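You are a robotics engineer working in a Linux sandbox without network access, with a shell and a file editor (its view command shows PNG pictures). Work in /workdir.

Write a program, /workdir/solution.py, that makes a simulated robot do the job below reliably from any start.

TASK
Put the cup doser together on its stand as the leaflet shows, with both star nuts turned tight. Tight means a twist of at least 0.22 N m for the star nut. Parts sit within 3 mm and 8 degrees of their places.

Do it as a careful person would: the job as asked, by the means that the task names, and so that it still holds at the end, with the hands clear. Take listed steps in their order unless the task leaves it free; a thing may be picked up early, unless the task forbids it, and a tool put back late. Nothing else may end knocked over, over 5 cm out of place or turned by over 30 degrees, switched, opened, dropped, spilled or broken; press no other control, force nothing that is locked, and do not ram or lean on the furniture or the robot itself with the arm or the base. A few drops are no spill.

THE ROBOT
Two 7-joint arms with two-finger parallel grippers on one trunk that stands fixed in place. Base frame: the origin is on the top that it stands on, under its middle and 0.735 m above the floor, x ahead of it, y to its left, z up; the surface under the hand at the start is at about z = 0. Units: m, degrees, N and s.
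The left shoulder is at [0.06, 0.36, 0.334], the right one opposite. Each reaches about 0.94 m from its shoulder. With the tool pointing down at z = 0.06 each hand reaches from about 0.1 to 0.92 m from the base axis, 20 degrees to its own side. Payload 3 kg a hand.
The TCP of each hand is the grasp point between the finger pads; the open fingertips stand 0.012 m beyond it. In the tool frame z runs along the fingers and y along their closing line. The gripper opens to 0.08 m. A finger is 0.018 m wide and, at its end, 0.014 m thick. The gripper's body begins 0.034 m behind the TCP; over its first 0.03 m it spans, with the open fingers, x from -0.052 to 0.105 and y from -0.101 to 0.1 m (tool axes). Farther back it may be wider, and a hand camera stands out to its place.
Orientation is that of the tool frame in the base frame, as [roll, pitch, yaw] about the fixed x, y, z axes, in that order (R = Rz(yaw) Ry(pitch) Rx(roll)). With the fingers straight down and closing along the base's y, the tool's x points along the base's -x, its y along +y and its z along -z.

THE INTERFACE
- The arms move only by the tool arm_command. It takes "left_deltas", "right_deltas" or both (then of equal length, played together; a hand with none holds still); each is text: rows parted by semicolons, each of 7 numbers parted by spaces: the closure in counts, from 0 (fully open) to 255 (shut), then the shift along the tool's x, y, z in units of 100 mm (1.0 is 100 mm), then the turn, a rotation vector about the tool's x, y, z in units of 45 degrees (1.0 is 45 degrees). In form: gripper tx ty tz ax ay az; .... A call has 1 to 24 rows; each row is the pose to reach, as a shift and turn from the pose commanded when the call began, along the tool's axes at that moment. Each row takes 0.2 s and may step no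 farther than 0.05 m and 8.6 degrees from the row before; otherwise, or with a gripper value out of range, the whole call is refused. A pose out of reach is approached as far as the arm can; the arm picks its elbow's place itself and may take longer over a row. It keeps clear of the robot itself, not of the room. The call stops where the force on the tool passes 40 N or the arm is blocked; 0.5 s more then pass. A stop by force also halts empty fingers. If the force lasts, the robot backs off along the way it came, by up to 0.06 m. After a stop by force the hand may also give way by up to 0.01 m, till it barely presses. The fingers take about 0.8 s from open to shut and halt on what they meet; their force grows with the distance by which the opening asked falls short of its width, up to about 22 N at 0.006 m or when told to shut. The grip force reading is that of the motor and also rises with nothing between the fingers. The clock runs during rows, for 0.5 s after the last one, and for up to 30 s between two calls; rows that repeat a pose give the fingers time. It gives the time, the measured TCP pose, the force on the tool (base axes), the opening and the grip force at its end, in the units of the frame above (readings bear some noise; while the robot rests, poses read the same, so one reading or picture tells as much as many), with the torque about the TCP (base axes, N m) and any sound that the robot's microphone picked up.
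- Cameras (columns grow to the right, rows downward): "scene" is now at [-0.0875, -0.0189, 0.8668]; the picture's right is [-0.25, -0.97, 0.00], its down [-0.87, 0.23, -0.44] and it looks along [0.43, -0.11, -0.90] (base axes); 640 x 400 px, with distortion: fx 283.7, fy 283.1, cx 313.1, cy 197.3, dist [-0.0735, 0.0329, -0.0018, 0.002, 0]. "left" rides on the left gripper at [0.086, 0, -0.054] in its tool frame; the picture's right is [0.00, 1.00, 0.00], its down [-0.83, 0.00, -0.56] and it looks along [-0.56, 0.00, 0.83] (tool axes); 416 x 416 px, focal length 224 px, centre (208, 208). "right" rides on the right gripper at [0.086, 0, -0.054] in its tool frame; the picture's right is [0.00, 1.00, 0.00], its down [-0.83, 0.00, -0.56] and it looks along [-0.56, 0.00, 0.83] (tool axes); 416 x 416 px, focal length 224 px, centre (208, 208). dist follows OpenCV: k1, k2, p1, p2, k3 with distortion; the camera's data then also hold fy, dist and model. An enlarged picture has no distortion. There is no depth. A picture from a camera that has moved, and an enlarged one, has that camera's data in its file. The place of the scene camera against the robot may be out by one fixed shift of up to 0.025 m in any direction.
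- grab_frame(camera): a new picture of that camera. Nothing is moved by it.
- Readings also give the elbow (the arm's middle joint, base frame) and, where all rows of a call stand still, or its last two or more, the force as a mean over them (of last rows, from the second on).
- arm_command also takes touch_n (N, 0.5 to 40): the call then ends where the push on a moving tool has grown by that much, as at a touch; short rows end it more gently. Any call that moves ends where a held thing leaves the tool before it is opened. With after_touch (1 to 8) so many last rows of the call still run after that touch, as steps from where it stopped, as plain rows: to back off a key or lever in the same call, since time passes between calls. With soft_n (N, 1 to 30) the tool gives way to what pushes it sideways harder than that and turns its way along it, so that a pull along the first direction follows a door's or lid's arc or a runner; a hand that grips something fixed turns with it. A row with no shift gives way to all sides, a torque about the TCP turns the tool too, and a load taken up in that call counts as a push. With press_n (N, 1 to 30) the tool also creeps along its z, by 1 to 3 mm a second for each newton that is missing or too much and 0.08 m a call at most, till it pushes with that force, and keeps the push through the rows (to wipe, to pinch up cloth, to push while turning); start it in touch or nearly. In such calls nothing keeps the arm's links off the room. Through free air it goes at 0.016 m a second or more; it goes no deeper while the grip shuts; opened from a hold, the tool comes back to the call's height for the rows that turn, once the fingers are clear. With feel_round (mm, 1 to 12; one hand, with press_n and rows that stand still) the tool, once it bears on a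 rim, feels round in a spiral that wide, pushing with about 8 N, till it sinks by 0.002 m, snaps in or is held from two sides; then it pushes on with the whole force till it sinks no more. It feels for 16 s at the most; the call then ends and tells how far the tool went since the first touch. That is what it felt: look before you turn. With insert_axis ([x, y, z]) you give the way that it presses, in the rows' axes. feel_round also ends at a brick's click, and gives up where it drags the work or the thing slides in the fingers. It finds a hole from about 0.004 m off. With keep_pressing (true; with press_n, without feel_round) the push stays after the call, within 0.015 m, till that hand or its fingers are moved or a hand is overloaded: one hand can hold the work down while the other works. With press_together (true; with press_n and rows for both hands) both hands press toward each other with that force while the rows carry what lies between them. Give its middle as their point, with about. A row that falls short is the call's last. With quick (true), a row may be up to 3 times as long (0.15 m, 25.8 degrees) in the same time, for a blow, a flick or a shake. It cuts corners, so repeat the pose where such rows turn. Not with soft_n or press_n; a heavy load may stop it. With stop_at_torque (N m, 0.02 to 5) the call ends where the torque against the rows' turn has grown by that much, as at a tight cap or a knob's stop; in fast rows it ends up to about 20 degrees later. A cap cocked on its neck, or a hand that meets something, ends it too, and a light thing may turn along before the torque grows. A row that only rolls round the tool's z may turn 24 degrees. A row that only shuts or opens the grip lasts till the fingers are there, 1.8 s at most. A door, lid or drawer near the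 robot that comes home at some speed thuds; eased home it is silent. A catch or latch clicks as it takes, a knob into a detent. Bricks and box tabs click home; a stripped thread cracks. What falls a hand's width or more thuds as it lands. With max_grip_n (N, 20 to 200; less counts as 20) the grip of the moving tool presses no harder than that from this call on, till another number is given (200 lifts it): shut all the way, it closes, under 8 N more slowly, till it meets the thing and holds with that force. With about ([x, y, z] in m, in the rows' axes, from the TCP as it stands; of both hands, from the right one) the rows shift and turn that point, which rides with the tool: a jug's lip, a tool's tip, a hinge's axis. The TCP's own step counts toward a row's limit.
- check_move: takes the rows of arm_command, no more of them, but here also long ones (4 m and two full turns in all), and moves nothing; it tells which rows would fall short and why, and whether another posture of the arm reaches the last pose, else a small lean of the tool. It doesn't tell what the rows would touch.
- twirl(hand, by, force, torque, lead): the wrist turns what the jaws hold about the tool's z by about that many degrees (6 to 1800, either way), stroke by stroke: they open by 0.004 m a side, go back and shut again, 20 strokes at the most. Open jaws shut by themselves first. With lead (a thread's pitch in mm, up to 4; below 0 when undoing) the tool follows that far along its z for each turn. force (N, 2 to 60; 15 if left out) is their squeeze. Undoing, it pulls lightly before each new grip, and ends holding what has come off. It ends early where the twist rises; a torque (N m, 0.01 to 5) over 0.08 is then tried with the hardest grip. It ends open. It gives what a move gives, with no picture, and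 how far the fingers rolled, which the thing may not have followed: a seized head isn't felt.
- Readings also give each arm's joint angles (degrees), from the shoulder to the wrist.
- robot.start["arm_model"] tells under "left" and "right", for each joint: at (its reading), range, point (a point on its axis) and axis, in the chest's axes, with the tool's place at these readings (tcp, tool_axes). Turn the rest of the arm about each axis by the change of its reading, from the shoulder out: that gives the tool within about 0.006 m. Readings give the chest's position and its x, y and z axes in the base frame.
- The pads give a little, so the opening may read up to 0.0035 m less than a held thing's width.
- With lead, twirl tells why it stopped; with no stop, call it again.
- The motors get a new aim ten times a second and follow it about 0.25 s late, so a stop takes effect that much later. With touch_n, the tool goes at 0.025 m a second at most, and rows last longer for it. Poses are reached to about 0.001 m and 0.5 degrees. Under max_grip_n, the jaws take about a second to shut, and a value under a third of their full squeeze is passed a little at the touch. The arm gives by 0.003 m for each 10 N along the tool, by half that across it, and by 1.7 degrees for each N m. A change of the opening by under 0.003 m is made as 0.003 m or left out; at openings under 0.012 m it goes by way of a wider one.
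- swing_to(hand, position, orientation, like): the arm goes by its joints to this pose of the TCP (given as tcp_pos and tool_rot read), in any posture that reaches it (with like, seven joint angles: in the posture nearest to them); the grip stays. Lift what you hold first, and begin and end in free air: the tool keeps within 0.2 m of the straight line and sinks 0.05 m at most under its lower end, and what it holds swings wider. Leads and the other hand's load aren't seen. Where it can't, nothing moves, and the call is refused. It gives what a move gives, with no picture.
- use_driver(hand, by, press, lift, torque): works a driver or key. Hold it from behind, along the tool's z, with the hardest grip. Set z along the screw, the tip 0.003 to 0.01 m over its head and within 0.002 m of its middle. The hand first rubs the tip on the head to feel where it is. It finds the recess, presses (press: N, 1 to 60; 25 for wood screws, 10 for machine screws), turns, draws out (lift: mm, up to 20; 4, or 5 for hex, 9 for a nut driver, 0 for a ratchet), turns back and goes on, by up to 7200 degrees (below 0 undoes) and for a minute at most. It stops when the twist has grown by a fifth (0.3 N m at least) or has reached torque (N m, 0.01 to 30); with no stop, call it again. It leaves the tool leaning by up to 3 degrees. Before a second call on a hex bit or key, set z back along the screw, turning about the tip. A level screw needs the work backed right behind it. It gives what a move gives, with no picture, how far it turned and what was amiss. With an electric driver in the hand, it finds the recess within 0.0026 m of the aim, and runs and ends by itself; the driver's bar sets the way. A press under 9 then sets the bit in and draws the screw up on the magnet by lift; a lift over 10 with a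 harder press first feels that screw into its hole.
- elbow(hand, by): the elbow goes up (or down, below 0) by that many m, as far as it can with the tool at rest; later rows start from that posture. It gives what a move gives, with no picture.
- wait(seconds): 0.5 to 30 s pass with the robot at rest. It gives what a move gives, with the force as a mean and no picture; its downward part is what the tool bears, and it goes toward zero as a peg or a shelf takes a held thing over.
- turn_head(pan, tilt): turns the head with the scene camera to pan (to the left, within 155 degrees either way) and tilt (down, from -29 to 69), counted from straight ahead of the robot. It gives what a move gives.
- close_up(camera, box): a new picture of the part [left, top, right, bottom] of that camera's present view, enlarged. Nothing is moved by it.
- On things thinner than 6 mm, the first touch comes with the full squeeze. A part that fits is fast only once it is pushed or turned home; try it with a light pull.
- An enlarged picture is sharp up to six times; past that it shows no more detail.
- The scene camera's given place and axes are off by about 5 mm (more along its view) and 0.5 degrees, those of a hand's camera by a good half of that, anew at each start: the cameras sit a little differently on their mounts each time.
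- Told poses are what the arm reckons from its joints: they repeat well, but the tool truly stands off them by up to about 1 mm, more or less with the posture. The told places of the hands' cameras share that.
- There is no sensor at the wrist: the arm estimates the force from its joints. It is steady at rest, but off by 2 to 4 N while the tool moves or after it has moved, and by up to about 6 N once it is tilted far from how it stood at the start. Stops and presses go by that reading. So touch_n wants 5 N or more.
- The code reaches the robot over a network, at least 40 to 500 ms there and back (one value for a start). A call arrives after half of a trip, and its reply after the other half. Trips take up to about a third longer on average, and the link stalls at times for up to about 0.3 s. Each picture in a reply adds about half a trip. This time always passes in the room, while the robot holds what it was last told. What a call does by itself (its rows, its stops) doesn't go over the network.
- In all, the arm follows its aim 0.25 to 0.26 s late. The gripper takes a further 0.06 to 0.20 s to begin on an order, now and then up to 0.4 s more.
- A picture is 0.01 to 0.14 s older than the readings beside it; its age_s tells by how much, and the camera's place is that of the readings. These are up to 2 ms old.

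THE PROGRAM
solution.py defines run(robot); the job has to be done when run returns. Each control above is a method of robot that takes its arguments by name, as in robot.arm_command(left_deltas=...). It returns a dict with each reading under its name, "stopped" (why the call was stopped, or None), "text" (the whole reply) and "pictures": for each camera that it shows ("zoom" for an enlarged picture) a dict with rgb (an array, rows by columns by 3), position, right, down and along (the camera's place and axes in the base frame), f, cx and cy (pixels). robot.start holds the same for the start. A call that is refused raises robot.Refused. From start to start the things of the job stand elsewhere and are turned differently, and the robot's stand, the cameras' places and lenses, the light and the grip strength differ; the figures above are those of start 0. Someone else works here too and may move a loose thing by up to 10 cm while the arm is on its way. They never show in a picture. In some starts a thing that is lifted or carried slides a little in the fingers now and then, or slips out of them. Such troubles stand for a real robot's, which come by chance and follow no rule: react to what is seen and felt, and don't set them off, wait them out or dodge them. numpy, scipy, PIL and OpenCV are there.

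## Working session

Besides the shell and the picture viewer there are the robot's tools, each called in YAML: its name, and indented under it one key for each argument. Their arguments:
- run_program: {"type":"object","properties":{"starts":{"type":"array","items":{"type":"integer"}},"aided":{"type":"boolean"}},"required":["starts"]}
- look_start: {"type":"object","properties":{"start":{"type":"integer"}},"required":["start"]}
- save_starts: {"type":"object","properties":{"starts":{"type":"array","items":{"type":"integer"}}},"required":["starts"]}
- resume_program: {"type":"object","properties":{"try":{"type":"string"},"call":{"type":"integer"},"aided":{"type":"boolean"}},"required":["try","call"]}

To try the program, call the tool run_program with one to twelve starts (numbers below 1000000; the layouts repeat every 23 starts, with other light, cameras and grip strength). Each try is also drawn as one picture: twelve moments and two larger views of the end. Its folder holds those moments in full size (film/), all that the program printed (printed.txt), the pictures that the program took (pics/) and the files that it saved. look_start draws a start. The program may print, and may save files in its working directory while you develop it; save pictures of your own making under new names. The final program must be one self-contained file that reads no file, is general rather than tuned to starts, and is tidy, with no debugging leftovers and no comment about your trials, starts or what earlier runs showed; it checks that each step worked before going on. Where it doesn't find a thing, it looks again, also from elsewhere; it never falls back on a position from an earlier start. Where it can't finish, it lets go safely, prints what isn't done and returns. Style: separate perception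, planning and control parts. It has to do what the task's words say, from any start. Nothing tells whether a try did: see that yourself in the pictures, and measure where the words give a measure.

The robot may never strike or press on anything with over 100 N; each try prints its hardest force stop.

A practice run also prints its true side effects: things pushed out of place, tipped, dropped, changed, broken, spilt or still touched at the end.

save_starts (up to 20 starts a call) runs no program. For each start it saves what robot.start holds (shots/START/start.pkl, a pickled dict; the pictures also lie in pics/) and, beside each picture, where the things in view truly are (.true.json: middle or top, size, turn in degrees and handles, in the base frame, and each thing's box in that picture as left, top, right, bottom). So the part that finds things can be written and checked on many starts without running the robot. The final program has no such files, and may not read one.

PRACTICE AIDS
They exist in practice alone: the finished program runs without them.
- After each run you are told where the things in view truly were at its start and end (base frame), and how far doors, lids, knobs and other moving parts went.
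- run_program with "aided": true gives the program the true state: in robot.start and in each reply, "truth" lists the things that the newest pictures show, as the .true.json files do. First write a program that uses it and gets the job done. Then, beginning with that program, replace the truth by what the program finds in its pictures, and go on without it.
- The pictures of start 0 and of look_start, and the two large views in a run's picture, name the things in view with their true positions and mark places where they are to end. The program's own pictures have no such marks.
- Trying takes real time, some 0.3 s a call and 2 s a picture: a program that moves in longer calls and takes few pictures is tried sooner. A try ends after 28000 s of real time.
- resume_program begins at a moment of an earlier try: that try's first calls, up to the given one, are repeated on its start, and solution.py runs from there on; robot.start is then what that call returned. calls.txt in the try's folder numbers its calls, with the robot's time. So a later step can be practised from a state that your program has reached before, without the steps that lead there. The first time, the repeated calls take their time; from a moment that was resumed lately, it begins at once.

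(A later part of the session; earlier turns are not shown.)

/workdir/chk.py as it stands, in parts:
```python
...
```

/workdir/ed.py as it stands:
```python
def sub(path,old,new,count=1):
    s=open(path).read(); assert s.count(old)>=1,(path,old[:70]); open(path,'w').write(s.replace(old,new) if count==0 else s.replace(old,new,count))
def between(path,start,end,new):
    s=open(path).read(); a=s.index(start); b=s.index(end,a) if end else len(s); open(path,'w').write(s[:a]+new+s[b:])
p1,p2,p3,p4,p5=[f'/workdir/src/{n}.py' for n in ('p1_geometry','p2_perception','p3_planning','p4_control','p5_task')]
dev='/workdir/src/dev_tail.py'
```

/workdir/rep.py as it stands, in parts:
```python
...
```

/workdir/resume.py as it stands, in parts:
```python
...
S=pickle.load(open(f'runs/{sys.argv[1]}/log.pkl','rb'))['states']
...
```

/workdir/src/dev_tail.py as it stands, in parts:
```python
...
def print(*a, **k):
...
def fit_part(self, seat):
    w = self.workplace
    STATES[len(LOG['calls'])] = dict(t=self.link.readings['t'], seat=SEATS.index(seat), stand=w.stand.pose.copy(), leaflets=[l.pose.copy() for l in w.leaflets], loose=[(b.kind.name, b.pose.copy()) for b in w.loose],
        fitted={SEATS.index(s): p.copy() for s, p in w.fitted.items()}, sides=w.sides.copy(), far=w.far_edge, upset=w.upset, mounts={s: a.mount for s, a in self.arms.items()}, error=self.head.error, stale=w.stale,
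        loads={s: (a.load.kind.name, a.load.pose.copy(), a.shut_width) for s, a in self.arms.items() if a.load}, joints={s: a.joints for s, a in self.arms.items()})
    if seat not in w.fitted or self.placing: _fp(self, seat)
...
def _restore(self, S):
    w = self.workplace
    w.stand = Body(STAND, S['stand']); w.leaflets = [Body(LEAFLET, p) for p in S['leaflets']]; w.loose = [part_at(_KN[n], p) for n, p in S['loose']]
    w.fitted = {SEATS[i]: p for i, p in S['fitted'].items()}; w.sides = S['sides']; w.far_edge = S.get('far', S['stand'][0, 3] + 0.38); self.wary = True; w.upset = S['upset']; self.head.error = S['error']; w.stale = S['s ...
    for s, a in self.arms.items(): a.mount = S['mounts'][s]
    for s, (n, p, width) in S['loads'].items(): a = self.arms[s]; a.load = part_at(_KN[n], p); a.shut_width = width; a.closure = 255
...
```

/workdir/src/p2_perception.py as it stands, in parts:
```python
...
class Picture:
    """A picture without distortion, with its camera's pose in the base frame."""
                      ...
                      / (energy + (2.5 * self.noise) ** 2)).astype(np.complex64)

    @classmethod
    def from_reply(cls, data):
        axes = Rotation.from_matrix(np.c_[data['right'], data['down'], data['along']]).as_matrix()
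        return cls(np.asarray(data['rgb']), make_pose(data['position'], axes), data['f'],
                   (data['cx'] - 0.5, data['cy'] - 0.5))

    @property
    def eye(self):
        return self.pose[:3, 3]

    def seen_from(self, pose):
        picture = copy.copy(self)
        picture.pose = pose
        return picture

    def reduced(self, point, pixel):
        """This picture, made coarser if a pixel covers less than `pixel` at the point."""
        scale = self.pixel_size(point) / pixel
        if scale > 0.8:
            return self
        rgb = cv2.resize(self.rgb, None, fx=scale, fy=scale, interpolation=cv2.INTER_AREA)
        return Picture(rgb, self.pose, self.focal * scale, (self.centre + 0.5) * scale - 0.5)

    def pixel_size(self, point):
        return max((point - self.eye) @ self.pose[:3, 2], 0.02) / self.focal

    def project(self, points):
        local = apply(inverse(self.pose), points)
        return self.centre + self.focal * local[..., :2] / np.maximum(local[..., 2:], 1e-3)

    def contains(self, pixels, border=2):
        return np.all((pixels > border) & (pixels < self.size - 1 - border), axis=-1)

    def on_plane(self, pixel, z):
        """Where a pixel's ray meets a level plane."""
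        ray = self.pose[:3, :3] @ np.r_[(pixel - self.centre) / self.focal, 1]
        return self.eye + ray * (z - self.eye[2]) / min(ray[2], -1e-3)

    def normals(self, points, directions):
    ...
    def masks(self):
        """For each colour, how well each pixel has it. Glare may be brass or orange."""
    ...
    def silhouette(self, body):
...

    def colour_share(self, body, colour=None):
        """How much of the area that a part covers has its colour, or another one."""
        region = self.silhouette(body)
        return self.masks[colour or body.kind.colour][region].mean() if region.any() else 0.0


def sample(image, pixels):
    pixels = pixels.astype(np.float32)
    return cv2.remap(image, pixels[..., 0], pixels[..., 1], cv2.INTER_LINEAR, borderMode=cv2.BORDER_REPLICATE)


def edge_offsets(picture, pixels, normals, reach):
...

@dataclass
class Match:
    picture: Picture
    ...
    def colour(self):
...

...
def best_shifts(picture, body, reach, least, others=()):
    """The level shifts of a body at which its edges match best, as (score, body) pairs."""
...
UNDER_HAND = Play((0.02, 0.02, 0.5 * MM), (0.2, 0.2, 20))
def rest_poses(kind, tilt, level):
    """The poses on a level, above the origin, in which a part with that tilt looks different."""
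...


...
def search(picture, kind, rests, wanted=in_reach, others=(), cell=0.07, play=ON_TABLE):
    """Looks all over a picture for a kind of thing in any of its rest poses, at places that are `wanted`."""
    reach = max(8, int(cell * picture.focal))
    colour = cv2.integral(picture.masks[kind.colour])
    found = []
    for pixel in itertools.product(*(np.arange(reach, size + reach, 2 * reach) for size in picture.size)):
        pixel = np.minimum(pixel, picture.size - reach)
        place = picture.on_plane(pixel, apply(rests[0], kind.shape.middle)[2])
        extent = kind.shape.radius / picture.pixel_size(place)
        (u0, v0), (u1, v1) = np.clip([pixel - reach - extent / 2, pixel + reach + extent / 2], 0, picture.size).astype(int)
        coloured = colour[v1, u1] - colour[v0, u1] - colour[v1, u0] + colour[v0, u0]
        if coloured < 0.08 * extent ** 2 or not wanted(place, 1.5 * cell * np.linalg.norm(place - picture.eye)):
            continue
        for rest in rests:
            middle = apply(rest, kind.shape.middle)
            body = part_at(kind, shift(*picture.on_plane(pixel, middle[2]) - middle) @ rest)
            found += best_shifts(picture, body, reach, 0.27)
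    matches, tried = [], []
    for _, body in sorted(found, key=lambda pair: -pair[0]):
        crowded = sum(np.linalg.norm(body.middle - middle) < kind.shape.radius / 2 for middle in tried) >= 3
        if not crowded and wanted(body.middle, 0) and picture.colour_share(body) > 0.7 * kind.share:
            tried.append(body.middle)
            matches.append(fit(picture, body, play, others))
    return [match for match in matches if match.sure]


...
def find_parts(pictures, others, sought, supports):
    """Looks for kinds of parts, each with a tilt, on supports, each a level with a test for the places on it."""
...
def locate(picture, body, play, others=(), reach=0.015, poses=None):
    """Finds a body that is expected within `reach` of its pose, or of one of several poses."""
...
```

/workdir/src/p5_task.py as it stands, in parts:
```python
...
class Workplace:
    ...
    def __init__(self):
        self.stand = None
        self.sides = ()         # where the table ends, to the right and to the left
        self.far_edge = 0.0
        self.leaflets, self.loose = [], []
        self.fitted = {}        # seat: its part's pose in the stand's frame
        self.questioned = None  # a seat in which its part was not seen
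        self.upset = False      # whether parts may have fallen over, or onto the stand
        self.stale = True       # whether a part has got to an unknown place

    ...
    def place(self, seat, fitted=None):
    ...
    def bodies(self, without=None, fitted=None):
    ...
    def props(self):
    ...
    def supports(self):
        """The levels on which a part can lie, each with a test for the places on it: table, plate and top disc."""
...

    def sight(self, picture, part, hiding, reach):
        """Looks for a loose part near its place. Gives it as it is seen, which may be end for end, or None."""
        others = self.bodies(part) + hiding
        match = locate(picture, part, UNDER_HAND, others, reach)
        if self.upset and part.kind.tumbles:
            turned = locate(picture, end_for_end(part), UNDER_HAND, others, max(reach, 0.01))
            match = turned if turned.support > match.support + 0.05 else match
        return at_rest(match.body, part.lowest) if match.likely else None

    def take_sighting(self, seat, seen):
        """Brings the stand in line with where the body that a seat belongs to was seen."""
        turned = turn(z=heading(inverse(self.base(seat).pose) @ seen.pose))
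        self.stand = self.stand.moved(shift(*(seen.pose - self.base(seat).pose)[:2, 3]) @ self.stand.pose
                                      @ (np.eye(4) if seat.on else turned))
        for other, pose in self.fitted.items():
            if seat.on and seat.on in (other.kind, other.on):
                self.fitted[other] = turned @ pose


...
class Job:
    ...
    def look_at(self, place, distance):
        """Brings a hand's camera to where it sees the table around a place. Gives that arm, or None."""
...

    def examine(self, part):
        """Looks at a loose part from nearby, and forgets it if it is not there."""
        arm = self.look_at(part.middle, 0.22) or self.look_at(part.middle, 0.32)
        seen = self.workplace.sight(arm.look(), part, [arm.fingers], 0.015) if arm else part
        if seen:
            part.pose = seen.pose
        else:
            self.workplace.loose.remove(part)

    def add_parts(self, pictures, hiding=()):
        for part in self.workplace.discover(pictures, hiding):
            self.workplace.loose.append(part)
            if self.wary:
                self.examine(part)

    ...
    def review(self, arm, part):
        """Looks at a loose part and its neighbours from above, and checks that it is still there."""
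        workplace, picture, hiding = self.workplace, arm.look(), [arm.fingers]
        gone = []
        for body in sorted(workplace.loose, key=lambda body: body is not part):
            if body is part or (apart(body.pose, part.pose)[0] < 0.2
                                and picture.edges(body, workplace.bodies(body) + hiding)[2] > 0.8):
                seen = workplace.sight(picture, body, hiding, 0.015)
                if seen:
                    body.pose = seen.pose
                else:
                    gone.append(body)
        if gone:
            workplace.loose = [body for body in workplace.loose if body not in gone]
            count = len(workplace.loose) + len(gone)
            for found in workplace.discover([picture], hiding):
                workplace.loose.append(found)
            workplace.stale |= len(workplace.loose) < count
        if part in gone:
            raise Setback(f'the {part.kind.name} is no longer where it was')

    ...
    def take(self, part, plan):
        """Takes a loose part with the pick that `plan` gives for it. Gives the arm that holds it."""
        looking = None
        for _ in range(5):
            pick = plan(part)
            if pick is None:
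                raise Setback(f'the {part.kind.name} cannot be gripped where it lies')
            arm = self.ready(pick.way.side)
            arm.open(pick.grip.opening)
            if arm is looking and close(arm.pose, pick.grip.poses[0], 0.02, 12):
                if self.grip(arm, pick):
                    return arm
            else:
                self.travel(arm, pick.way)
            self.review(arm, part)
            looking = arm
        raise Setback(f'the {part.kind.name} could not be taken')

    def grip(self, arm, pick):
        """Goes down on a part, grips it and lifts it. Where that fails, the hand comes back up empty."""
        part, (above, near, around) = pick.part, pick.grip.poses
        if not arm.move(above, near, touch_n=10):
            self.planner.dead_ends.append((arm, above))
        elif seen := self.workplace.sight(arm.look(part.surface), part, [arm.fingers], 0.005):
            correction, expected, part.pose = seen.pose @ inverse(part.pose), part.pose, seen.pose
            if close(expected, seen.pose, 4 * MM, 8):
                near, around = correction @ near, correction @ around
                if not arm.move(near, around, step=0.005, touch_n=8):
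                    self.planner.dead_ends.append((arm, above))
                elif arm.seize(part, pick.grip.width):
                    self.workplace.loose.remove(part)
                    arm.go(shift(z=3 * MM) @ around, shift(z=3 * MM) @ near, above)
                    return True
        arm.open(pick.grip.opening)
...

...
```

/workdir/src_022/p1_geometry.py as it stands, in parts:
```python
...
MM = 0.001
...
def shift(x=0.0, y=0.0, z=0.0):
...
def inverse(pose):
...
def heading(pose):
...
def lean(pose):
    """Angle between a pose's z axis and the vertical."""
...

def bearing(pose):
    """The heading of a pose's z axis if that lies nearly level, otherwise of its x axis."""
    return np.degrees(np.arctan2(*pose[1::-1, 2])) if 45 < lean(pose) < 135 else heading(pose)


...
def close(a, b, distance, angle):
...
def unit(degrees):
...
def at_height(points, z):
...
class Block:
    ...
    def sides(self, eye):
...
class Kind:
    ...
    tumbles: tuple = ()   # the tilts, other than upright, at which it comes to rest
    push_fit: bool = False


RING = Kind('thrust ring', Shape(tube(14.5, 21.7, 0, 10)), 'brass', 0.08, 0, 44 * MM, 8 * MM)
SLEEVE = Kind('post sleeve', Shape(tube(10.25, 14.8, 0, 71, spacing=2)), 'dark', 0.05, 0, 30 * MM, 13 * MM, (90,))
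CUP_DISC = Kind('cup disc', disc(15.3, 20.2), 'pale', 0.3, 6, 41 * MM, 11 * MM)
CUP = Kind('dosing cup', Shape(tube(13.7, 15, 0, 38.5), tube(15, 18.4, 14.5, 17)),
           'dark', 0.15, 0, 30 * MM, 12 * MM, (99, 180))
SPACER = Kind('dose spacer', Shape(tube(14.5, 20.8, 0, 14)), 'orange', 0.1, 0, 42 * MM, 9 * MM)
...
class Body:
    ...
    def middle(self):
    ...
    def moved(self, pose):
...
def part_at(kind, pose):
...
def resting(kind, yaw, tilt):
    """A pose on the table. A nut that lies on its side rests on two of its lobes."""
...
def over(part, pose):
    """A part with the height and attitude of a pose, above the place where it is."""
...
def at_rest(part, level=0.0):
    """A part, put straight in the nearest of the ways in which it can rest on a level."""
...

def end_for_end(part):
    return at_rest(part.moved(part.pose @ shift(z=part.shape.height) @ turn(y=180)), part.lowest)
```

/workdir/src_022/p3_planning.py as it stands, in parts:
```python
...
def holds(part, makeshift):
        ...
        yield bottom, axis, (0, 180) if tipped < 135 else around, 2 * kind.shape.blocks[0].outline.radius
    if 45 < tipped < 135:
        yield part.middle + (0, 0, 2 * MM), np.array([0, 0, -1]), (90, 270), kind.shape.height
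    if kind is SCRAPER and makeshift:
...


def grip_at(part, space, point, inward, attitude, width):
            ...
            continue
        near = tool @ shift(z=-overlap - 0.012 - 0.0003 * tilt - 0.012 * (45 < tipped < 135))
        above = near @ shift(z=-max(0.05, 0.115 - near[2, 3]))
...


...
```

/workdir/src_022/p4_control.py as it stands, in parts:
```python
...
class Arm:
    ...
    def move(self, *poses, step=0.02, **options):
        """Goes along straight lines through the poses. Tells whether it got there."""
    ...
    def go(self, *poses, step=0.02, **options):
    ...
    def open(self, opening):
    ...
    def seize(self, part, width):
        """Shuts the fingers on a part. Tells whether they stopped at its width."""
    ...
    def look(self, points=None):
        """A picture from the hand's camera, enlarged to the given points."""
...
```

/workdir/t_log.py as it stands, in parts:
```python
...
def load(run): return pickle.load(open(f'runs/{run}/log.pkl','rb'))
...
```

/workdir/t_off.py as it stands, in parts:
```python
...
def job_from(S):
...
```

```bash
cd /workdir && cp -r src src_023 && python3 - <<'E'
from ed import *
sub(p1,"""    push_fit: bool = False

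""","""    push_fit: bool = False

    @property
    def steel(self):
        \"\"\"Bright steel has no colour of its own: it is dark inside, and mirrors the room and the table outside.\"\"\"
        return self.colour == 'dark'

""")
sub(p1,"""def bearing(pose):""","""def lying(pose):
    return 45 < lean(pose) < 135


def bearing(pose):""")
sub(p1,"if 45 < lean(pose) < 135 else heading(pose)","if lying(pose) else heading(pose)")
sub(p3,"    if 45 < tipped < 135:\n        yield part.middle","    if lying(part.pose):\n        yield part.middle")
sub(p3,"0.012 * (45 < tipped < 135))","0.012 * lying(part.pose))")
sub(p2,"""        return self.masks[colour or body.kind.colour][region].mean() if region.any() else 0.0
""","""        return self.masks[colour or body.kind.colour][region].mean() if region.any() else 0.0

    def contrast(self, body, colour):
        \"\"\"How much more of a colour there is where a body stands than around it.\"\"\"
        gaps = cv2.distanceTransform(np.uint8(~self.silhouette(body)), cv2.DIST_L2, 3) * self.pixel_size(body.middle)
        around = (gaps > 1.5 * MM) & (gaps < 7 * MM)
        return self.colour_share(body, colour) - self.masks[colour][around].mean() if around.any() else 0.0
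""")
between(p2,"    @property\n    def likely(self):","@dataclass\nclass Play",'''    @property
    def outlined(self):
        return self.shown > 0.3 and self.support > 0.72 - 0.3 * self.shown

    @functools.cached_property
    def stands_out(self):
        """Whether a steel part, whose edges may be faint, shows as a grey patch on the table."""
        return (self.body.kind.steel and self.shown > 0.6 and self.support > 0.25
                and self.picture.contrast(self.body, 'grey') > 0.3)

    @property
    def likely(self):
        """Good enough for a part that is expected there."""
        return self.outlined and (self.body.kind.steel or self.colour > 0.4 * self.body.kind.share) or self.stands_out

    @property
    def sure(self):
        return self.outlined and self.colour > self.body.kind.share or lying(self.body.pose) and self.stands_out

    @property
    def merit(self):
        return self.support * min(1, 0.4 + self.shown) + 0.3 * min(self.colour, 0.5)


''')
sub(p2,"""    colour = cv2.integral(picture.masks[kind.colour])
""","""    colour, least = ('grey', 0.2) if kind.steel and lying(rests[0]) else (kind.colour, 0.27)
    sums = cv2.integral(picture.masks[colour])
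""")
sub(p2,"colour[v1, u1] - colour[v0, u1] - colour[v1, u0] + colour[v0, u0]","sums[v1, u1] - sums[v0, u1] - sums[v1, u0] + sums[v0, u0]")
sub(p2,"best_shifts(picture, body, reach, 0.27)","best_shifts(picture, body, reach, least)")
sub(p2,"picture.colour_share(body) > 0.7 * kind.share","picture.colour_share(body, colour) > 0.7 * kind.share")
E
cat > t_y.py <<'E'
exec(open('t_off.py').read())
L=pickle.load(open('runs/023_start3/log.pkl','rb')); S=L['states'][min(k for k in L['states'] if k>=349)]; job=job_from(S); w=job.workplace; w.upset=True
def pic_of(i):
    p=L['pics'][i]; return Picture(cv2.imdecode(p['jpg'],1),p['pose'],p['focal'],p['centre'])
def fingers(i):
    p=L['pics'][i]
    if p['cam']=='scene': return []
    job.link.readings=[c[2] for c in L['calls'][:p['call']] if 'left_tcp_pos' in c[2]][-1]; return [job.arms[p['cam']].fingers]
for ids in eval(sys.argv[1]):
    t=time.time(); ms=find_parts([pic_of(i) for i in ids],[*w.bodies(),*w.props(),*fingers(ids[0])],[(CUP,99)],w.supports())
    print(ids[0],round(time.time()-t),[(m.body.middle.round(3).tolist(),round(bearing(m.body.pose)),f'{m.support:.2f} {m.colour:.2f} {m.picture.contrast(m.body,"grey"):.2f}') for m in ms],flush=True)
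E
python3 t_y.py "[[65],[66],[67],[68],[69],[70],[71],[72],[73],[74],[75],[76],[77],[78],[104]]" & python3 t_y.py "[range(56,64)]"; wait
```

```text
65 12 [([0.35, 0.508, 0.018], 103, '0.38 0.02 0.36')]
66 7 []
67 10 [([0.349, 0.507, 0.018], 97, '0.37 0.04 0.42')]
68 19 [([0.263, -0.062, 0.03], 0, '0.35 0.00 0.49'), ([0.262, 0.126, 0.03], 1, '0.32 0.00 0.45')]
69 9 []
70 8 []
71 6 []
72 7 [([0.35, 0.508, 0.018], 103, '0.39 0.04 0.33')]
73 32 [([0.421, 0.141, 0.031], 94, '0.30 0.13 0.31'), ([0.319, 0.098, 0.049], 82, '0.27 0.06 0.31')]
74 39 []
75 16 []
76 12 [([0.357, 0.504, 0.018], 97, '0.41 0.00 0.39')]
56 183 [([0.366, -0.063, 0.03], 90, '0.57 0.18 0.23'), ([0.352, 0.511, 0.018], 107, '0.39 0.11 0.36'), ([0.25, -0.063, 0.03], 89, '0.35 0.00 0.44')]
77 19 []
78 9 []
104 8 [([0.351, 0.507, 0.017], -171, '0.26 0.02 0.37')]
```

```bash
cd /workdir && python3 - <<'E'
from ed import *
sub(p2,"""        return (self.body.kind.steel and self.shown > 0.6 and self.support > 0.25
                and self.picture.contrast(self.body, 'grey') > 0.3)
""","""        return (self.body.kind.steel and self.body.lowest < 6 * MM and self.shown > 0.6 and self.support > 0.24
                and self.picture.contrast(self.body, 'grey') > 0.25)
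""")
sub(p2,"""    colour, least = ('grey', 0.2) if kind.steel and lying(rests[0]) else (kind.colour, 0.27)
""","""    faint = kind.steel and lying(rests[0]) and part_at(kind, rests[0]).lowest < 6 * MM
    colour, least = ('grey', 0.2) if faint else (kind.colour, 0.27)
""")
sub(p5,"""        self.fitted = {}        # seat""","""        self.unsure = set()     # loose parts that may lie otherwise than they seemed to
        self.fitted = {}        # seat""")
between(p5,"    def sight(self, picture","    def take_sighting",'''    def add(self, part):
        self.loose.append(part)
        if self.upset and part.kind.tumbles:
            self.unsure.add(part)

    def sight(self, picture, part, hiding, reach):
        """Looks for a loose part near its place. Gives it as it is seen, or None."""
        others = self.bodies(part) + hiding
        match = locate(picture, part, UNDER_HAND, others, reach)
        if part in self.unsure:
            rests = [over(part, pose).pose for tilt in (0, *part.kind.tumbles)
                     for pose in rest_poses(part.kind, tilt, part.lowest)]
            rival = locate(picture, part, UNDER_HAND, others, max(reach, 0.01), rests)
            match = rival if rival.support > match.support + 0.05 else match
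        return at_rest(match.body, part.lowest) if match.likely else None

''')
sub(p5,"""            self.workplace.loose.append(part)
            if self.wary:""","""            self.workplace.add(part)
            if self.wary:""")
sub(p5,"workplace.loose.append(found)","workplace.add(found)")
sub(p5,"""        self.workplace.loose.append(part)
        arm.go(way.poses[0])""","""        self.workplace.add(part)
        arm.go(way.poses[0])""")
sub(p5,"""        seen = self.workplace.sight(arm.look(), part, [arm.fingers], 0.015) if arm else part
""","""        around = part.middle + at_height((part.shape.radius + 0.015) * unit(np.arange(0, 360, 45)), 0)
        seen = self.workplace.sight(arm.look(around), part, [arm.fingers], 0.015) if arm else part
""")
between(p1,"\n\ndef end_for_end",None,"")
E
tail -8 src/p1_geometry.py; cat > t_z.py <<'E'
exec(open('t_y.py').read().split('for ids in')[0])
c0=np.array([0.350,0.509,0.017])
for i in (104,126,79,87,88,91,65,72):
    pic=pic_of(i); out=[]; t=time.time()
    for yaw,tilt in ((103,99),(-77,99),(-171,99),(0,0)):
        b=part_at(CUP,resting(CUP,yaw,tilt)); b=b.moved(shift(*(c0-b.middle)[:2]+0.003)@b.pose); w.add(b)
        s=w.sight(pic,b,fingers(i),0.015); w.loose.remove(b)
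        out.append(s and (round(bearing(s.pose)),round(lean(s.pose)),((s.middle-c0)[:2]*1000).round().tolist()))
    print(i,out,round(time.time()-t,1))
E
python3 t_z.py & python3 t_y.py "[range(56,64),[68],[73]]"; wait
```

```text
    return part.moved(shift(*(part.middle - apply(pose, part.shape.middle))[:2]) @ pose)


def at_rest(part, level=0.0):
    """A part, put straight in the nearest of the ways in which it can rest on a level."""
    tilt = nearest_rest(part.kind, part.pose)
    yaw = bearing(part.pose) if part.kind.symmetry or tilt % 180 else 0
    return over(part, shift(z=level) @ resting(part.kind, yaw, tilt))
104 [(102, 99, [0.0, -1.0]), (-176, 99, [-1.0, 14.0]), (-172, 99, [9.0, -1.0]), None] 3.3
126 [(104, 99, [0.0, -1.0]), None, None, None] 3.1
79 [(105, 99, [-1.0, -2.0]), (102, 99, [1.0, -2.0]), None, (102, 99, [1.0, -2.0])] 2.9
87 [(104, 99, [0.0, -0.0]), (104, 99, [0.0, -0.0]), (104, 99, [0.0, -0.0]), (104, 99, [0.0, -0.0])] 2.7
88 [None, None, None, None] 3.0
91 [(105, 99, [1.0, -1.0]), (105, 99, [1.0, -1.0]), (105, 99, [1.0, -1.0]), (105, 99, [1.0, -1.0])] 3.2
65 [(103, 99, [-0.0, -1.0]), (102, 99, [-0.0, -1.0]), (102, 99, [-0.0, -1.0]), (102, 99, [-0.0, -1.0])] 3.1
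72 [(103, 99, [-0.0, -1.0]), (103, 99, [-0.0, -1.0]), (103, 99, [-0.0, -1.0]), (103, 99, [-0.0, -1.0])] 3.4
56 146 [([0.366, -0.063, 0.03], 90, '0.57 0.18 0.23'), ([0.352, 0.511, 0.018], 107, '0.39 0.11 0.36'), ([0.335, -0.534, 0.018], -150, '0.27 0.00 0.26'), ([0.302, 0.487, 0.018], -55, '0.26 0.00 0.27')]
68 11 []
73 25 []
```

```bash
cd /workdir && python3 - <<'E'
from ed import *
between(p5,"    def examine(self, part):","        if seen:\n            part.pose = seen.pose\n        else:\n            self.workplace.loose.remove",'''    def zoom_in(self, arm, part, reach):
        """Finds a loose part, within `reach` of its place, in an enlarged picture."""
        around = np.vstack([part.surface + (*reach * unit(angle), 0) for angle in range(0, 360, 90)])
        return self.workplace.sight(arm.look(around), part, [arm.fingers], reach)

    def examine(self, part):
        """Looks at a loose part from nearby, and forgets it if it is not there."""
        arm = self.look_at(part.middle, 0.22) or self.look_at(part.middle, 0.32)
        seen = self.zoom_in(arm, part, 0.015) if arm else part
''')
sub(p5,"""                seen = workplace.sight(picture, body, hiding, 0.015)
                if seen:""","""                seen = None if body in workplace.unsure else workplace.sight(picture, body, hiding, 0.015)
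                seen = seen or self.zoom_in(arm, body, 0.015)
                if seen:""")
between(p5,"        if not arm.move(above, near, touch_n=10):","        arm.open(pick.grip.opening)\n        arm.go(near, above)",'''        seen = arm.move(above, near, touch_n=10) and self.zoom_in(arm, part, 3 * MM)
        blocked = not seen
        if seen:
            correction, expected, part.pose = seen.pose @ inverse(part.pose), part.pose, seen.pose
            if close(expected, seen.pose, 4 * MM, 8):
                near, around = correction @ near, correction @ around
                blocked = not arm.move(near, around, step=0.005, touch_n=8)
                if not blocked and arm.seize(part, pick.grip.width):
                    self.workplace.loose.remove(part)
                    arm.go(shift(z=3 * MM) @ around, shift(z=3 * MM) @ near, above)
                    return True
        if blocked:
            self.planner.dead_ends.append((arm, above))
''')
sub(p5,"self.zoom_in(arm, part, 3 * MM)","self.zoom_in(arm, part, 5 * MM)")
sub(dev,"w.upset = S['upset'];","w.upset = S['upset']; self.drops = S.get('drops', []);")
sub(dev,"sides=w.sides.copy(),","sides=w.sides.copy(), drops=list(self.drops),")
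E
./build.sh; python3 chk.py; sed -n '/def grip(self/,/def put_down/p' src/p5_task.py; cat resume.py
```

```text
2441 solution.py
    def grip(self, arm, pick):
        """Goes down on a part, grips it and lifts it. Where that fails, the hand comes back up empty."""
        part, (above, near, around) = pick.part, pick.grip.poses
        seen = arm.move(above, near, touch_n=10) and self.zoom_in(arm, part, 5 * MM)
        blocked = not seen
        if seen:
            correction, expected, part.pose = seen.pose @ inverse(part.pose), part.pose, seen.pose
            if close(expected, seen.pose, 4 * MM, 8):
                near, around = correction @ near, correction @ around
                blocked = not arm.move(near, around, step=0.005, touch_n=8)
                if not blocked and arm.seize(part, pick.grip.width):
                    self.workplace.loose.remove(part)
                    arm.go(shift(z=3 * MM) @ around, shift(z=3 * MM) @ near, above)
                    return True
        if blocked:
            self.planner.dead_ends.append((arm, above))
        arm.open(pick.grip.opening)
        arm.go(near, above)
        return False

    def put_down(self, arm, seat):
import sys,pickle
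S=pickle.load(open(f'runs/{sys.argv[1]}/log.pkl','rb'))['states']
c=[call for call,s in S.items() if s['seat']==int(sys.argv[2])]
call=c[int(sys.argv[3]) if len(sys.argv)>3 else 0]
pickle.dump(S[call],open('resume.pkl','wb')); print('call',call,'t',S[call]['t'],'of',c)
```

run_program:
  starts: [3,4,5,6,9,10]

```text
start 3: the program ran to its end; ended at 3018 s after 1534 calls; force stops 0; side effects: none; picture: runs/024_start3/film.png
truly, at the start (base frame, m): thrust ring middle [0.022, 0.219, 0.005], turned 47.0 degrees; cup disc middle [0.351, 0.269, 0.013], turned -76.0 degrees; dose spacer middle [0.003, -0.121, 0.007], turned 58.0 degrees; liner disc middle [0.295, -0.254, 0.013], turned -83.0 degrees; dosing cup middle [0.175, 0.144, 0.019], turned -59.0 degrees; cup liner middle [0.2, -0.091, 0.02], turned 156.0 degrees; dosing cup middle [0.605, 0.446, 0.019], turned 7.0 degrees; cup liner middle [0.375, -0.379, 0.02], turned 167.0 degrees; dosing cup middle [0.292, 0.565, 0.019], turned -37.0 degrees; cup liner middle [0.33, -0.463, 0.02], turned 175.0 degrees; dosing cup middle [0.434, 0.436, 0.019], turned -38.0 degrees; cup liner middle [0.433, -0.371, 0.02], turned -105.0 degrees; dosing cup middle [0.237, 0.5, 0.019], turned 102.0 degrees; cup liner middle [0.505, -0.344, 0.02], turned -78.0 degrees; dosing cup middle [0.332, 0.409, 0.019], turned -171.0 degrees; cup liner middle [0.471, -0.482, 0.02], turned 100.0 degrees
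truly, at the end (base frame, m): cup disc middle [0.34, 0.06, 0.039], turned -90.0 degrees; liner disc middle [0.34, 0.06, 0.079], turned -90.0 degrees; cup liner middle [0.341, 0.005, 0.062], turned -173.0 degrees; dosing cup middle [0.341, 0.005, 0.037], turned 158.0 degrees; cup liner middle [0.341, 0.115, 0.062], turned -134.0 degrees; dosing cup middle [0.293, 0.032, 0.037], turned 143.0 degrees; cup liner middle [0.292, 0.087, 0.063], turned -175.0 degrees; dosing cup middle [0.387, 0.033, 0.037], turned -11.0 degrees; cup liner middle [0.388, 0.088, 0.062], turned -70.0 degrees; dosing cup middle [0.34, 0.115, 0.037], turned 62.0 degrees; cup liner middle [0.293, 0.032, 0.062], turned 156.0 degrees; dosing cup middle [0.387, 0.088, 0.037], turned 111.0 degrees; cup liner middle [0.388, 0.033, 0.062], turned -90.0 degrees; post sleeve middle [0.34, -0.053, 0.048], turned -2.0 degrees; leaf scraper middle [0.34, -0.02, 0.093], turned -91.0 degrees; star nut middle [0.34, 0.06, 0.103], turned -128.0 degrees
[1179] >> Trying again: the cup liner slipped out of the fingers.
[1379] >> Trying again: the scraper has to be gripped anew.
[1435] >> Trying again: the star nut slipped out of the fingers.
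[1528] >> The cup doser is assembled. 9 [1534] END real 3784 cpu 859

start 4: the program ran to its end; ended at 1722 s after 916 calls; force stops 0; side effects: none; picture: runs/024_start4/film.png
truly, at the start (base frame, m): thrust ring middle [0.219, 0.104, 0.005], turned -69.0 degrees; cup disc middle [0.375, 0.253, 0.013], turned 88.0 degrees; dose spacer middle [0.671, -0.251, 0.007], turned -15.0 degrees; liner disc middle [0.445, -0.286, 0.013], turned -86.0 degrees; dosing cup middle [0.536, 0.391, 0.019], turned -65.0 degrees; cup liner middle [0.218, -0.282, 0.02], turned 117.0 degrees; dosing cup middle [0.243, 0.259, 0.019], turned 107.0 degrees; cup liner middle [0.382, -0.486, 0.02], turned -27.0 degrees; dosing cup middle [0.091, 0.2, 0.019], turned 24.0 degrees; cup liner middle [0.301, -0.179, 0.02], turned 130.0 degrees; dosing cup middle [0.11, 0.029, 0.019], turned 16.0 degrees; cup liner middle [0.174, -0.108, 0.02], turned 80.0 degrees; dosing cup middle [0.42, 0.4, 0.019], turned -135.0 degrees; cup liner middle [0.279, -0.326, 0.02], turned 17.0 degrees; dosing cup middle [0.299, 0.43, 0.019], turned 157.0 degrees; post sleeve middle [0.506, -0.133, 0.036], turned -32.0 degrees
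truly, at the end (base frame, m): cup disc middle [0.39, 0.01, 0.039], turned 90.0 degrees; liner disc middle [0.39, 0.01, 0.079], turned -30.0 degrees; dosing cup middle [0.438, -0.018, 0.037], turned -23.0 degrees; cup liner middle [0.39, 0.065, 0.062], turned -172.0 degrees; dosing cup middle [0.39, 0.065, 0.037], turned 107.0 degrees; cup liner middle [0.391, -0.045, 0.062], turned 32.0 degrees; dosing cup middle [0.343, -0.018, 0.037], turned -75.0 degrees; cup liner middle [0.438, -0.018, 0.062], turned 174.0 degrees; cup liner middle [0.438, 0.037, 0.062], turned 95.0 degrees; dosing cup middle [0.437, 0.037, 0.037], turned -31.0 degrees; cup liner middle [0.343, 0.037, 0.062], turned -1.0 degrees; dosing cup middle [0.343, 0.037, 0.037], turned -179.0 degrees; cup liner middle [0.343, -0.018, 0.062], turned 17.0 degrees; post sleeve middle [0.39, -0.102, 0.048], turned 10.0 degrees; leaf scraper middle [0.391, -0.071, 0.093], turned -92.0 degrees; star nut middle [0.39, -0.102, 0.114], turned 127.0 degrees
[212] >> Trying again: the dosing cup is no longer where it was.
[909] >> The cup doser is assembled. 2 [916] END real 2068 cpu 170

start 5: the program ran to its end; ended at 1928 s after 859 calls; force stops 0; side effects: none; picture: runs/024_start5/film.png
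truly, at the start (base frame, m): thrust ring middle [0.271, 0.395, 0.005], turned 13.0 degrees; cup disc middle [0.401, 0.336, 0.013], turned -82.0 degrees; dose spacer middle [0.114, -0.179, 0.007], turned 89.0 degrees; liner disc middle [0.441, -0.192, 0.013], turned 9.0 degrees; dosing cup middle [0.237, 0.088, 0.019], turned -105.0 degrees; cup liner middle [0.305, -0.251, 0.02], turned 125.0 degrees; dosing cup middle [0.19, 0.46, 0.019], turned -84.0 degrees; cup liner middle [0.138, 0.04, 0.02], turned -3.0 degrees; dosing cup middle [0.464, 0.627, 0.019], turned -125.0 degrees; cup liner middle [0.291, -0.314, 0.02], turned 149.0 degrees; dosing cup middle [0.202, 0.537, 0.019], turned -141.0 degrees; cup liner middle [0.182, -0.075, 0.02], turned 144.0 degrees; dosing cup middle [0.481, 0.5, 0.019], turned 86.0 degrees; cup liner middle [0.541, -0.409, 0.02], turned 21.0 degrees; dosing cup middle [0.285, 0.469, 0.019], turned -140.0 degrees; cup liner middle [0.605, -0.326, 0.02], turned -35.0 degrees
truly, at the end (base frame, m): thrust ring middle [0.39, 0.111, 0.021], turned -84.0 degrees; cup disc middle [0.39, 0.11, 0.039], turned -90.0 degrees; liner disc middle [0.39, 0.11, 0.079], turned 30.0 degrees; dosing cup middle [0.39, 0.055, 0.037], turned -106.0 degrees; cup liner middle [0.438, 0.083, 0.062], turned -125.0 degrees; dosing cup middle [0.342, 0.082, 0.037], turned 160.0 degrees; cup liner middle [0.343, 0.082, 0.062], turned 174.0 degrees; dosing cup middle [0.438, 0.138, 0.037], turned -64.0 degrees; cup liner middle [0.438, 0.138, 0.062], turned 164.0 degrees; dosing cup middle [0.343, 0.137, 0.037], turned -146.0 degrees; cup liner middle [0.391, 0.055, 0.062], turned 171.0 degrees; dosing cup middle [0.438, 0.083, 0.037], turned 117.0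 degrees; cup liner middle [0.343, 0.138, 0.062], turned 80.0 degrees; dosing cup middle [0.391, 0.165, 0.037], turned -124.0 degrees; cup liner middle [0.391, 0.165, 0.062], turned 28.0 degrees; post sleeve middle [0.39, -0.002, 0.048], turned -80.0 degrees
[79] >> Trying again: the scraper is no longer where it was.
[853] >> The cup doser is assembled. 2 [859] END real 2216 cpu 152

start 6: the program ran to its end; ended at 2064 s after 890 calls; force stops 0; side effects: none; picture: runs/024_start6/film.png
truly, at the start (base frame, m): cup disc middle [0.373, 0.233, 0.013], turned -68.0 degrees; dose spacer middle [0.509, -0.096, 0.007], turned 172.0 degrees; liner disc middle [0.239, -0.431, 0.013], turned -117.0 degrees; dosing cup middle [0.575, 0.355, 0.019], turned -156.0 degrees; cup liner middle [0.395, -0.415, 0.02], turned -2.0 degrees; dosing cup middle [0.227, 0.279, 0.019], turned -100.0 degrees; cup liner middle [0.38, -0.308, 0.02], turned 171.0 degrees; dosing cup middle [0.518, 0.468, 0.019], turned -164.0 degrees; cup liner middle [0.629, -0.301, 0.02], turned -25.0 degrees; dosing cup middle [0.205, 0.381, 0.019], turned 143.0 degrees; cup liner middle [0.528, -0.498, 0.02], turned -153.0 degrees; dosing cup middle [0.487, 0.385, 0.019], turned -48.0 degrees; cup liner middle [0.264, -0.16, 0.02], turned 68.0 degrees; dosing cup middle [0.42, 0.411, 0.019], turned -80.0 degrees; cup liner middle [0.323, -0.268, 0.02], turned 103.0 degrees; post sleeve middle [0.158, -0.088, 0.036], turned -102.0 degrees
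truly, at the end (base frame, m): cup disc middle [0.39, 0.01, 0.039], turned -90.0 degrees; liner disc middle [0.39, 0.01, 0.079], turned 150.0 degrees; dosing cup middle [0.39, -0.045, 0.037], turned 10.0 degrees; cup liner middle [0.343, 0.038, 0.062], turned 87.0 degrees; dosing cup middle [0.343, 0.038, 0.037], turned 56.0 degrees; cup liner middle [0.438, 0.037, 0.062], turned 172.0 degrees; dosing cup middle [0.438, 0.037, 0.037], turned -73.0 degrees; cup liner middle [0.342, -0.018, 0.062], turned -41.0 degrees; dosing cup middle [0.342, -0.017, 0.037], turned 99.0 degrees; cup liner middle [0.391, 0.065, 0.062], turned -91.0 degrees; dosing cup middle [0.438, -0.018, 0.037], turned -9.0 degrees; cup liner middle [0.39, -0.045, 0.062], turned 98.0 degrees; dosing cup middle [0.391, 0.065, 0.037], turned 71.0 degrees; cup liner middle [0.438, -0.017, 0.062], turned 14.0 degrees; post sleeve middle [0.39, -0.103, 0.048], turned -118.0 degrees; leaf scraper middle [0.391, -0.07, 0.093], turned -92.0 degrees
[885] >> The cup doser is assembled. 1 [890] END real 2372 cpu 155

start 9: the program ran to its end; ended at 1441 s after 731 calls; force stops 0; side effects: none; picture: runs/024_start9/film.png
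truly, at the start (base frame, m): thrust ring middle [0.235, -0.188, 0.005], turned -62.0 degrees; cup disc middle [0.433, 0.1, 0.013], turned -18.0 degrees; dose spacer middle [0.225, -0.323, 0.007], turned 34.0 degrees; liner disc middle [0.408, -0.497, 0.013], turned 89.0 degrees; dosing cup middle [0.159, -0.064, 0.019], turned 20.0 degrees; cup liner middle [0.559, -0.514, 0.02], turned -76.0 degrees; dosing cup middle [0.334, -0.042, 0.019], turned 105.0 degrees; dosing cup middle [0.273, -0.011, 0.019], turned -88.0 degrees; cup liner middle [0.555, -0.634, 0.02], turned 145.0 degrees; dosing cup middle [0.441, 0.286, 0.019], turned 161.0 degrees; cup liner middle [0.364, -0.744, 0.02], turned -25.0 degrees; dosing cup middle [0.074, 0.124, 0.019], turned -125.0 degrees; cup liner middle [0.308, -0.65, 0.02], turned 56.0 degrees; dosing cup middle [0.219, 0.104, 0.019], turned 20.0 degrees; cup liner middle [0.399, -0.653, 0.02], turned 84.0 degrees; post sleeve middle [0.532, -0.307, 0.036], turned -140.0 degrees
truly, at the end (base frame, m): cup disc middle [0.39, -0.19, 0.039], turned 150.0 degrees; liner disc middle [0.39, -0.19, 0.079], turned 150.0 degrees; cup liner middle [0.391, -0.245, 0.062], turned -46.0 degrees; dosing cup middle [0.39, -0.245, 0.037], turned -60.0 degrees; cup liner middle [0.343, -0.217, 0.062], turned -32.0 degrees; cup liner middle [0.439, -0.218, 0.062], turned 145.0 degrees; dosing cup middle [0.39, -0.135, 0.037], turned -16.0 degrees; cup liner middle [0.391, -0.135, 0.062], turned 78.0 degrees; dosing cup middle [0.343, -0.218, 0.037], turned 85.0 degrees; cup liner middle [0.343, -0.163, 0.062], turned 178.0 degrees; dosing cup middle [0.343, -0.163, 0.037], turned 78.0 degrees; cup liner middle [0.438, -0.162, 0.062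], turned 158.0 degrees; post sleeve middle [0.389, -0.302, 0.048], turned -61.0 degrees; leaf scraper middle [0.391, -0.27, 0.093], turned -92.0 degrees; star nut middle [0.39, -0.302, 0.114], turned 127.0 degrees; star nut middle [0.39, -0.19, 0.103], turned 64.0 degrees
[364] >> Trying again: the dose spacer is no longer where it was.
[726] >> The cup doser is assembled. 2 [730] END real 1793 cpu 127

start 10: the program ran to its end; ended at 2426 s after 1090 calls; force stops 0; side effects: none; picture: runs/024_start10/film.png
truly, at the start (base frame, m): thrust ring middle [0.233, -0.059, 0.005], turned -9.0 degrees; cup disc middle [0.429, 0.09, 0.013], turned -97.0 degrees; dose spacer middle [0.105, -0.145, 0.007], turned 164.0 degrees; liner disc middle [0.396, -0.438, 0.013], turned -6.0 degrees; dosing cup middle [0.272, 0.102, 0.019], turned -9.0 degrees; cup liner middle [0.319, -0.756, 0.02], turned -71.0 degrees; dosing cup middle [0.085, -0.01, 0.019], turned 28.0 degrees; cup liner middle [0.203, -0.326, 0.02], turned 30.0 degrees; dosing cup middle [0.39, 0.33, 0.019], turned 172.0 degrees; dosing cup middle [0.491, 0.249, 0.019], turned -120.0 degrees; dosing cup middle [0.278, 0.008, 0.019], turned -125.0 degrees; dosing cup middle [0.58, 0.128, 0.019], turned -12.0 degrees; cup liner middle [0.564, -0.548, 0.02], turned -111.0 degrees; post sleeve middle [0.386, -0.614, 0.036], turned -177.0 degrees; leaf scraper middle [0.533, -0.255, 0.01], turned -61.0 degrees; star nut middle [0.232, -0.246, 0.011], turned -172.0 degrees
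truly, at the end (base frame, m): cup disc middle [0.39, -0.19, 0.039], turned -150.0 degrees; liner disc middle [0.39, -0.19, 0.079], turned 31.0 degrees; cup liner middle [0.439, -0.217, 0.062], turned -71.0 degrees; dosing cup middle [0.343, -0.163, 0.037], turned 28.0 degrees; cup liner middle [0.438, -0.162, 0.062], turned 126.0 degrees; dosing cup middle [0.343, -0.218, 0.037], turned 100.0 degrees; cup liner middle [0.343, -0.218, 0.062], turned -98.0 degrees; dosing cup middle [0.39, -0.135, 0.037], turned -106.0 degrees; cup liner middle [0.39, -0.135, 0.062], turned 94.0 degrees; cup liner middle [0.343, -0.163, 0.062], turned 8.0 degrees; dosing cup middle [0.439, -0.217, 0.037], turned -101.0 degrees; cup liner middle [0.391, -0.245, 0.062], turned -82.0 degrees; post sleeve middle [0.39, -0.303, 0.048], turned -133.0 degrees; leaf scraper middle [0.39, -0.271, 0.093], turned -91.0 degrees; star nut middle [0.39, -0.302, 0.114], turned -49.0 degrees; star nut middle [0.39, -0.19, 0.103], turned 173.0 degrees
[347] >> Trying again: the dosing cup is no longer where it was.
[404] >> Trying again: the dosing cup slipped out of the fingers.
[768] >> Trying again: the cup liner slipped out of the fingers.
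[1081] >> The cup doser is assembled. 4 [1090] END real 2797 cpu 351
```

```bash
cd /workdir; python3 rep.py 024 40 | grep -v "relocate [a-z ]*\[[-0-9., ]*\] t=" | cut -c1-140
```

```text
## runs/024_start3  19 star nut t=2810.9 real=3593 cpu=854 [1534] END real 3784 cpu 859
   H 3.0 3.7 0.3 -0.2 -2.5 -1.8 -1.4 -1.8 -2.3 -2.5 -0.5 0.4 0.3 -1.1 -0.3 -0.5 1.9 -1.0 1.2 -0.4 1.0
   [123] >> Trying again: the post sleeve slipped out of the fingers.
   [136] examine post sleeve [0.374, -0.122] t=238.6
   [310] >> Trying again: the dosing cup slipped out of the fingers.
   [324] examine dosing cup [0.336, 0.538] lean 99 t=559.0 (+2)
   [526] >> Trying again: the dosing cup slipped out of the fingers.
   [539] examine dosing cup [0.477, 0.203] lean 99 t=1048.2
   [646] >> Trying again: the dosing cup cannot be gripped where it lies.
   [646] relocate dosing cup [0.329, 0.246] lean 180 t=1261.6 (+4)
   [1026] >> Trying again: the cup liner slipped out of the fingers.
   [1043] examine cup liner [0.486, -0.357] lean 80 t=1936.2
   [1179] >> Trying again: the cup liner slipped out of the fingers.
   [1192] examine cup liner [0.452, -0.249] lean 80 t=2165.6
   [1199] relocate cup liner [0.453, -0.249] lean 80 t=2198.8 (+1)
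   [1379] >> Trying again: the scraper has to be gripped anew.
   [1435] >> Trying again: the star nut slipped out of the fingers.
   [1455] examine star nut [0.212, 0.218] t=2581.3
   [1528] >> The cup doser is assembled.
## runs/024_start4  19 star nut t=1511.1 real=1880 cpu=165 [916] END real 2068 cpu 170
   H 0.7 -0.3 -0.0 -0.4 -1.4 -2.3 -1.5 -0.8 -0.6 -0.6 0.8 -0.7 0.7 -0.3 2.2 0.8 0.3 1.6 0.3 1.1
   [212] >> Trying again: the dosing cup is no longer where it was.
   [909] >> The cup doser is assembled.
## runs/024_start5  19 star nut t=1703.8 real=2009 cpu=148 [859] END real 2216 cpu 152
   H 1.3 2.3 -0.2 -1.3 -0.7 -1.7 -2.5 -1.0 -1.7 -0.8 0.6 -0.5 0.5 -0.5 -0.1 -0.2 0.6 1.2 0.4 1.4
   [79] >> Trying again: the scraper is no longer where it was.
   [853] >> The cup doser is assembled.
## runs/024_start6  19 star nut t=1817.4 real=2144 cpu=150 [890] END real 2372 cpu 155
   H 3.1 3.6 0.0 -0.1 -2.8 -0.9 -1.7 0.8 -1.0 -0.5 0.3 0.4 -1.2 -0.3 1.4 -0.2 -0.1 0.3 1.2 -0.2 1.3
   [885] >> The cup doser is assembled.
## runs/024_start9  19 star nut t=1231.1 real=1594 cpu=122 [730] END real 1793 cpu 127
   H 1.2 0.4 -0.3 -2.0 -0.8 -1.5 -2.2 -1.1 -1.4 -0.6 0.7 1.1 0.3 -0.0 -1.9 -1.7 1.2 1.1 -0.3 1.6
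   [364] >> Trying again: the dose spacer is no longer where it was.
   [571] REFUSED swing_to was refused: it found no way there; nothing moved {'hand': 'right', 'position': array([ 0.325, -0.405,  0.182]), '
   [687]   call arm_command right {'press_n': 5} stopped: None [0.3898, -0.1906, 0.123] F [-1.7, -3.4, 6.5] T [-0.17, -0.32, 0.17] w 0.0336 
   [726] >> The cup doser is assembled.
## runs/024_start10  19 star nut t=2199.7 real=2566 cpu=347 [1090] END real 2797 cpu 351
   H -0.6 0.6 -0.3 -2.1 -0.7 -1.1 -2.0 -2.1 0.3 -0.3 0.8 0.1 0.2 -0.4 -0.5 -1.1 0.9 1.4 0.6 1.4
   [347] >> Trying again: the dosing cup is no longer where it was.
   [404] >> Trying again: the dosing cup slipped out of the fingers.
   [421] examine dosing cup [0.342, 0.316] lean 99 t=818.2
   [485] relocate dosing cup [0.342, 0.314] lean 99 t=989.6 (+1)
   [768] >> Trying again: the cup liner slipped out of the fingers.
   [787] examine cup liner [0.195, -0.592] lean 80 t=1580.1
   [791] relocate cup liner [0.196, -0.593] lean 80 t=1587.7
   [1081] >> The cup doser is assembled.
```

```bash
cd /workdir && grep -h "call twirl" runs/024_start*/dev.txt | sed 's/{.by.: 900, .lead.: 1.25, .torque.: 0.4}//' | cut -c1-330 | head -14
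```

```text
[1042]   call twirl left  stopped: None [0.3897, -0.1902, 0.1204] F [1.8, -0.1, -0.6] T [0.02, 0.3, 0.21] w 0.0516 {'t': 2106.0, 'fingers rolled': 900.0, 'strokes': 7}
[1043]   call twirl left  stopped: None [0.3914, -0.1903, 0.119] F [1.0, 0.6, -0.4] T [-0.23, 0.22, 0.25] w 0.0513 {'t': 2171.4, 'fingers rolled': 900.0, 'strokes': 7}
[1044]   call twirl left  stopped: the twist at the wrist rose to the torque asked for [0.3901, -0.1901, 0.1186] F [0.9, 0.5, -1.5] T [0.02, 0.05, 0.11] w 0.0513 {'t': 2196.9, 'fingers rolled': 104.0, 'strokes': 4}
[1076]   call twirl left  stopped: None [0.3897, -0.3035, 0.1323] F [1.8, -0.6, 0.8] T [0.16, 0.24, 0.19] w 0.0516 {'t': 2312.7, 'fingers rolled': 900.0, 'strokes': 6}
[1077]   call twirl left  stopped: None [0.3901, -0.3028, 0.1296] F [0.5, 0.4, -1.2] T [-0.12, 0.01, 0.07] w 0.0516 {'t': 2376.7, 'fingers rolled': 900.0, 'strokes': 6}
[1078]   call twirl left  stopped: the twist at the wrist rose to the torque asked for [0.3901, -0.3015, 0.1296] F [1.2, -0.1, 0.0] T [-0.29, 0.13, 0.07] w 0.0516 {'t': 2401.9, 'fingers rolled': 105.0, 'strokes': 3}
[1491]   call twirl right  stopped: None [0.34, 0.0601, 0.12] F [0.0, -1.5, -0.7] T [0.14, -0.17, -0.11] w 0.0589 {'t': 2712.2, 'fingers rolled': 900.0, 'strokes': 7}
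[1492]   call twirl right  stopped: None [0.3399, 0.0603, 0.116] F [0.2, -0.1, -1.1] T [-0.02, -0.08, -0.1] w 0.0601 {'t': 2780.5, 'fingers rolled': 900.0, 'strokes': 7}
[1493]   call twirl right  stopped: the twist at the wrist rose to the torque asked for [0.34, 0.0604, 0.1158] F [0.6, -0.7, -1.7] T [0.1, 0.03, -0.23] w 0.0596 {'t': 2808.5, 'fingers rolled': 180.0, 'strokes': 4}
[1523]   call twirl right  stopped: None [0.3396, -0.0518, 0.131] F [0.0, -0.9, -1.0] T [0.0, -0.16, -0.22] w 0.0517 {'t': 2914.1, 'fingers rolled': 900.0, 'strokes': 6}
[1524]   call twirl right  stopped: None [0.3401, -0.0521, 0.1263] F [0.3, -0.9, 0.2] T [0.14, -0.11, -0.08] w 0.0517 {'t': 2977.4, 'fingers rolled': 900.0, 'strokes': 6}
[1525]   call twirl right  stopped: the twist at the wrist rose to the torque asked for [0.3401, -0.0514, 0.1249] F [-0.3, -1.4, -0.7] T [0.18, -0.12, -0.14] w 0.0518 {'t': 3002.4, 'fingers rolled': 133.0, 'strokes': 3}
[872]   call twirl left  stopped: None [0.3892, 0.01, 0.1211] F [-0.7, 1.9, -1.2] T [-0.28, 0.05, 0.03] w 0.0514 {'t': 1416.8, 'fingers rolled': 900.0, 'strokes': 7}
[873]   call twirl left  stopped: None [0.3892, 0.0098, 0.1199] F [-0.3, 0.2, -1.5] T [-0.07, 0.05, -0.02] w 0.0514 {'t': 1482.8, 'fingers rolled': 900.0, 'strokes': 7}
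```

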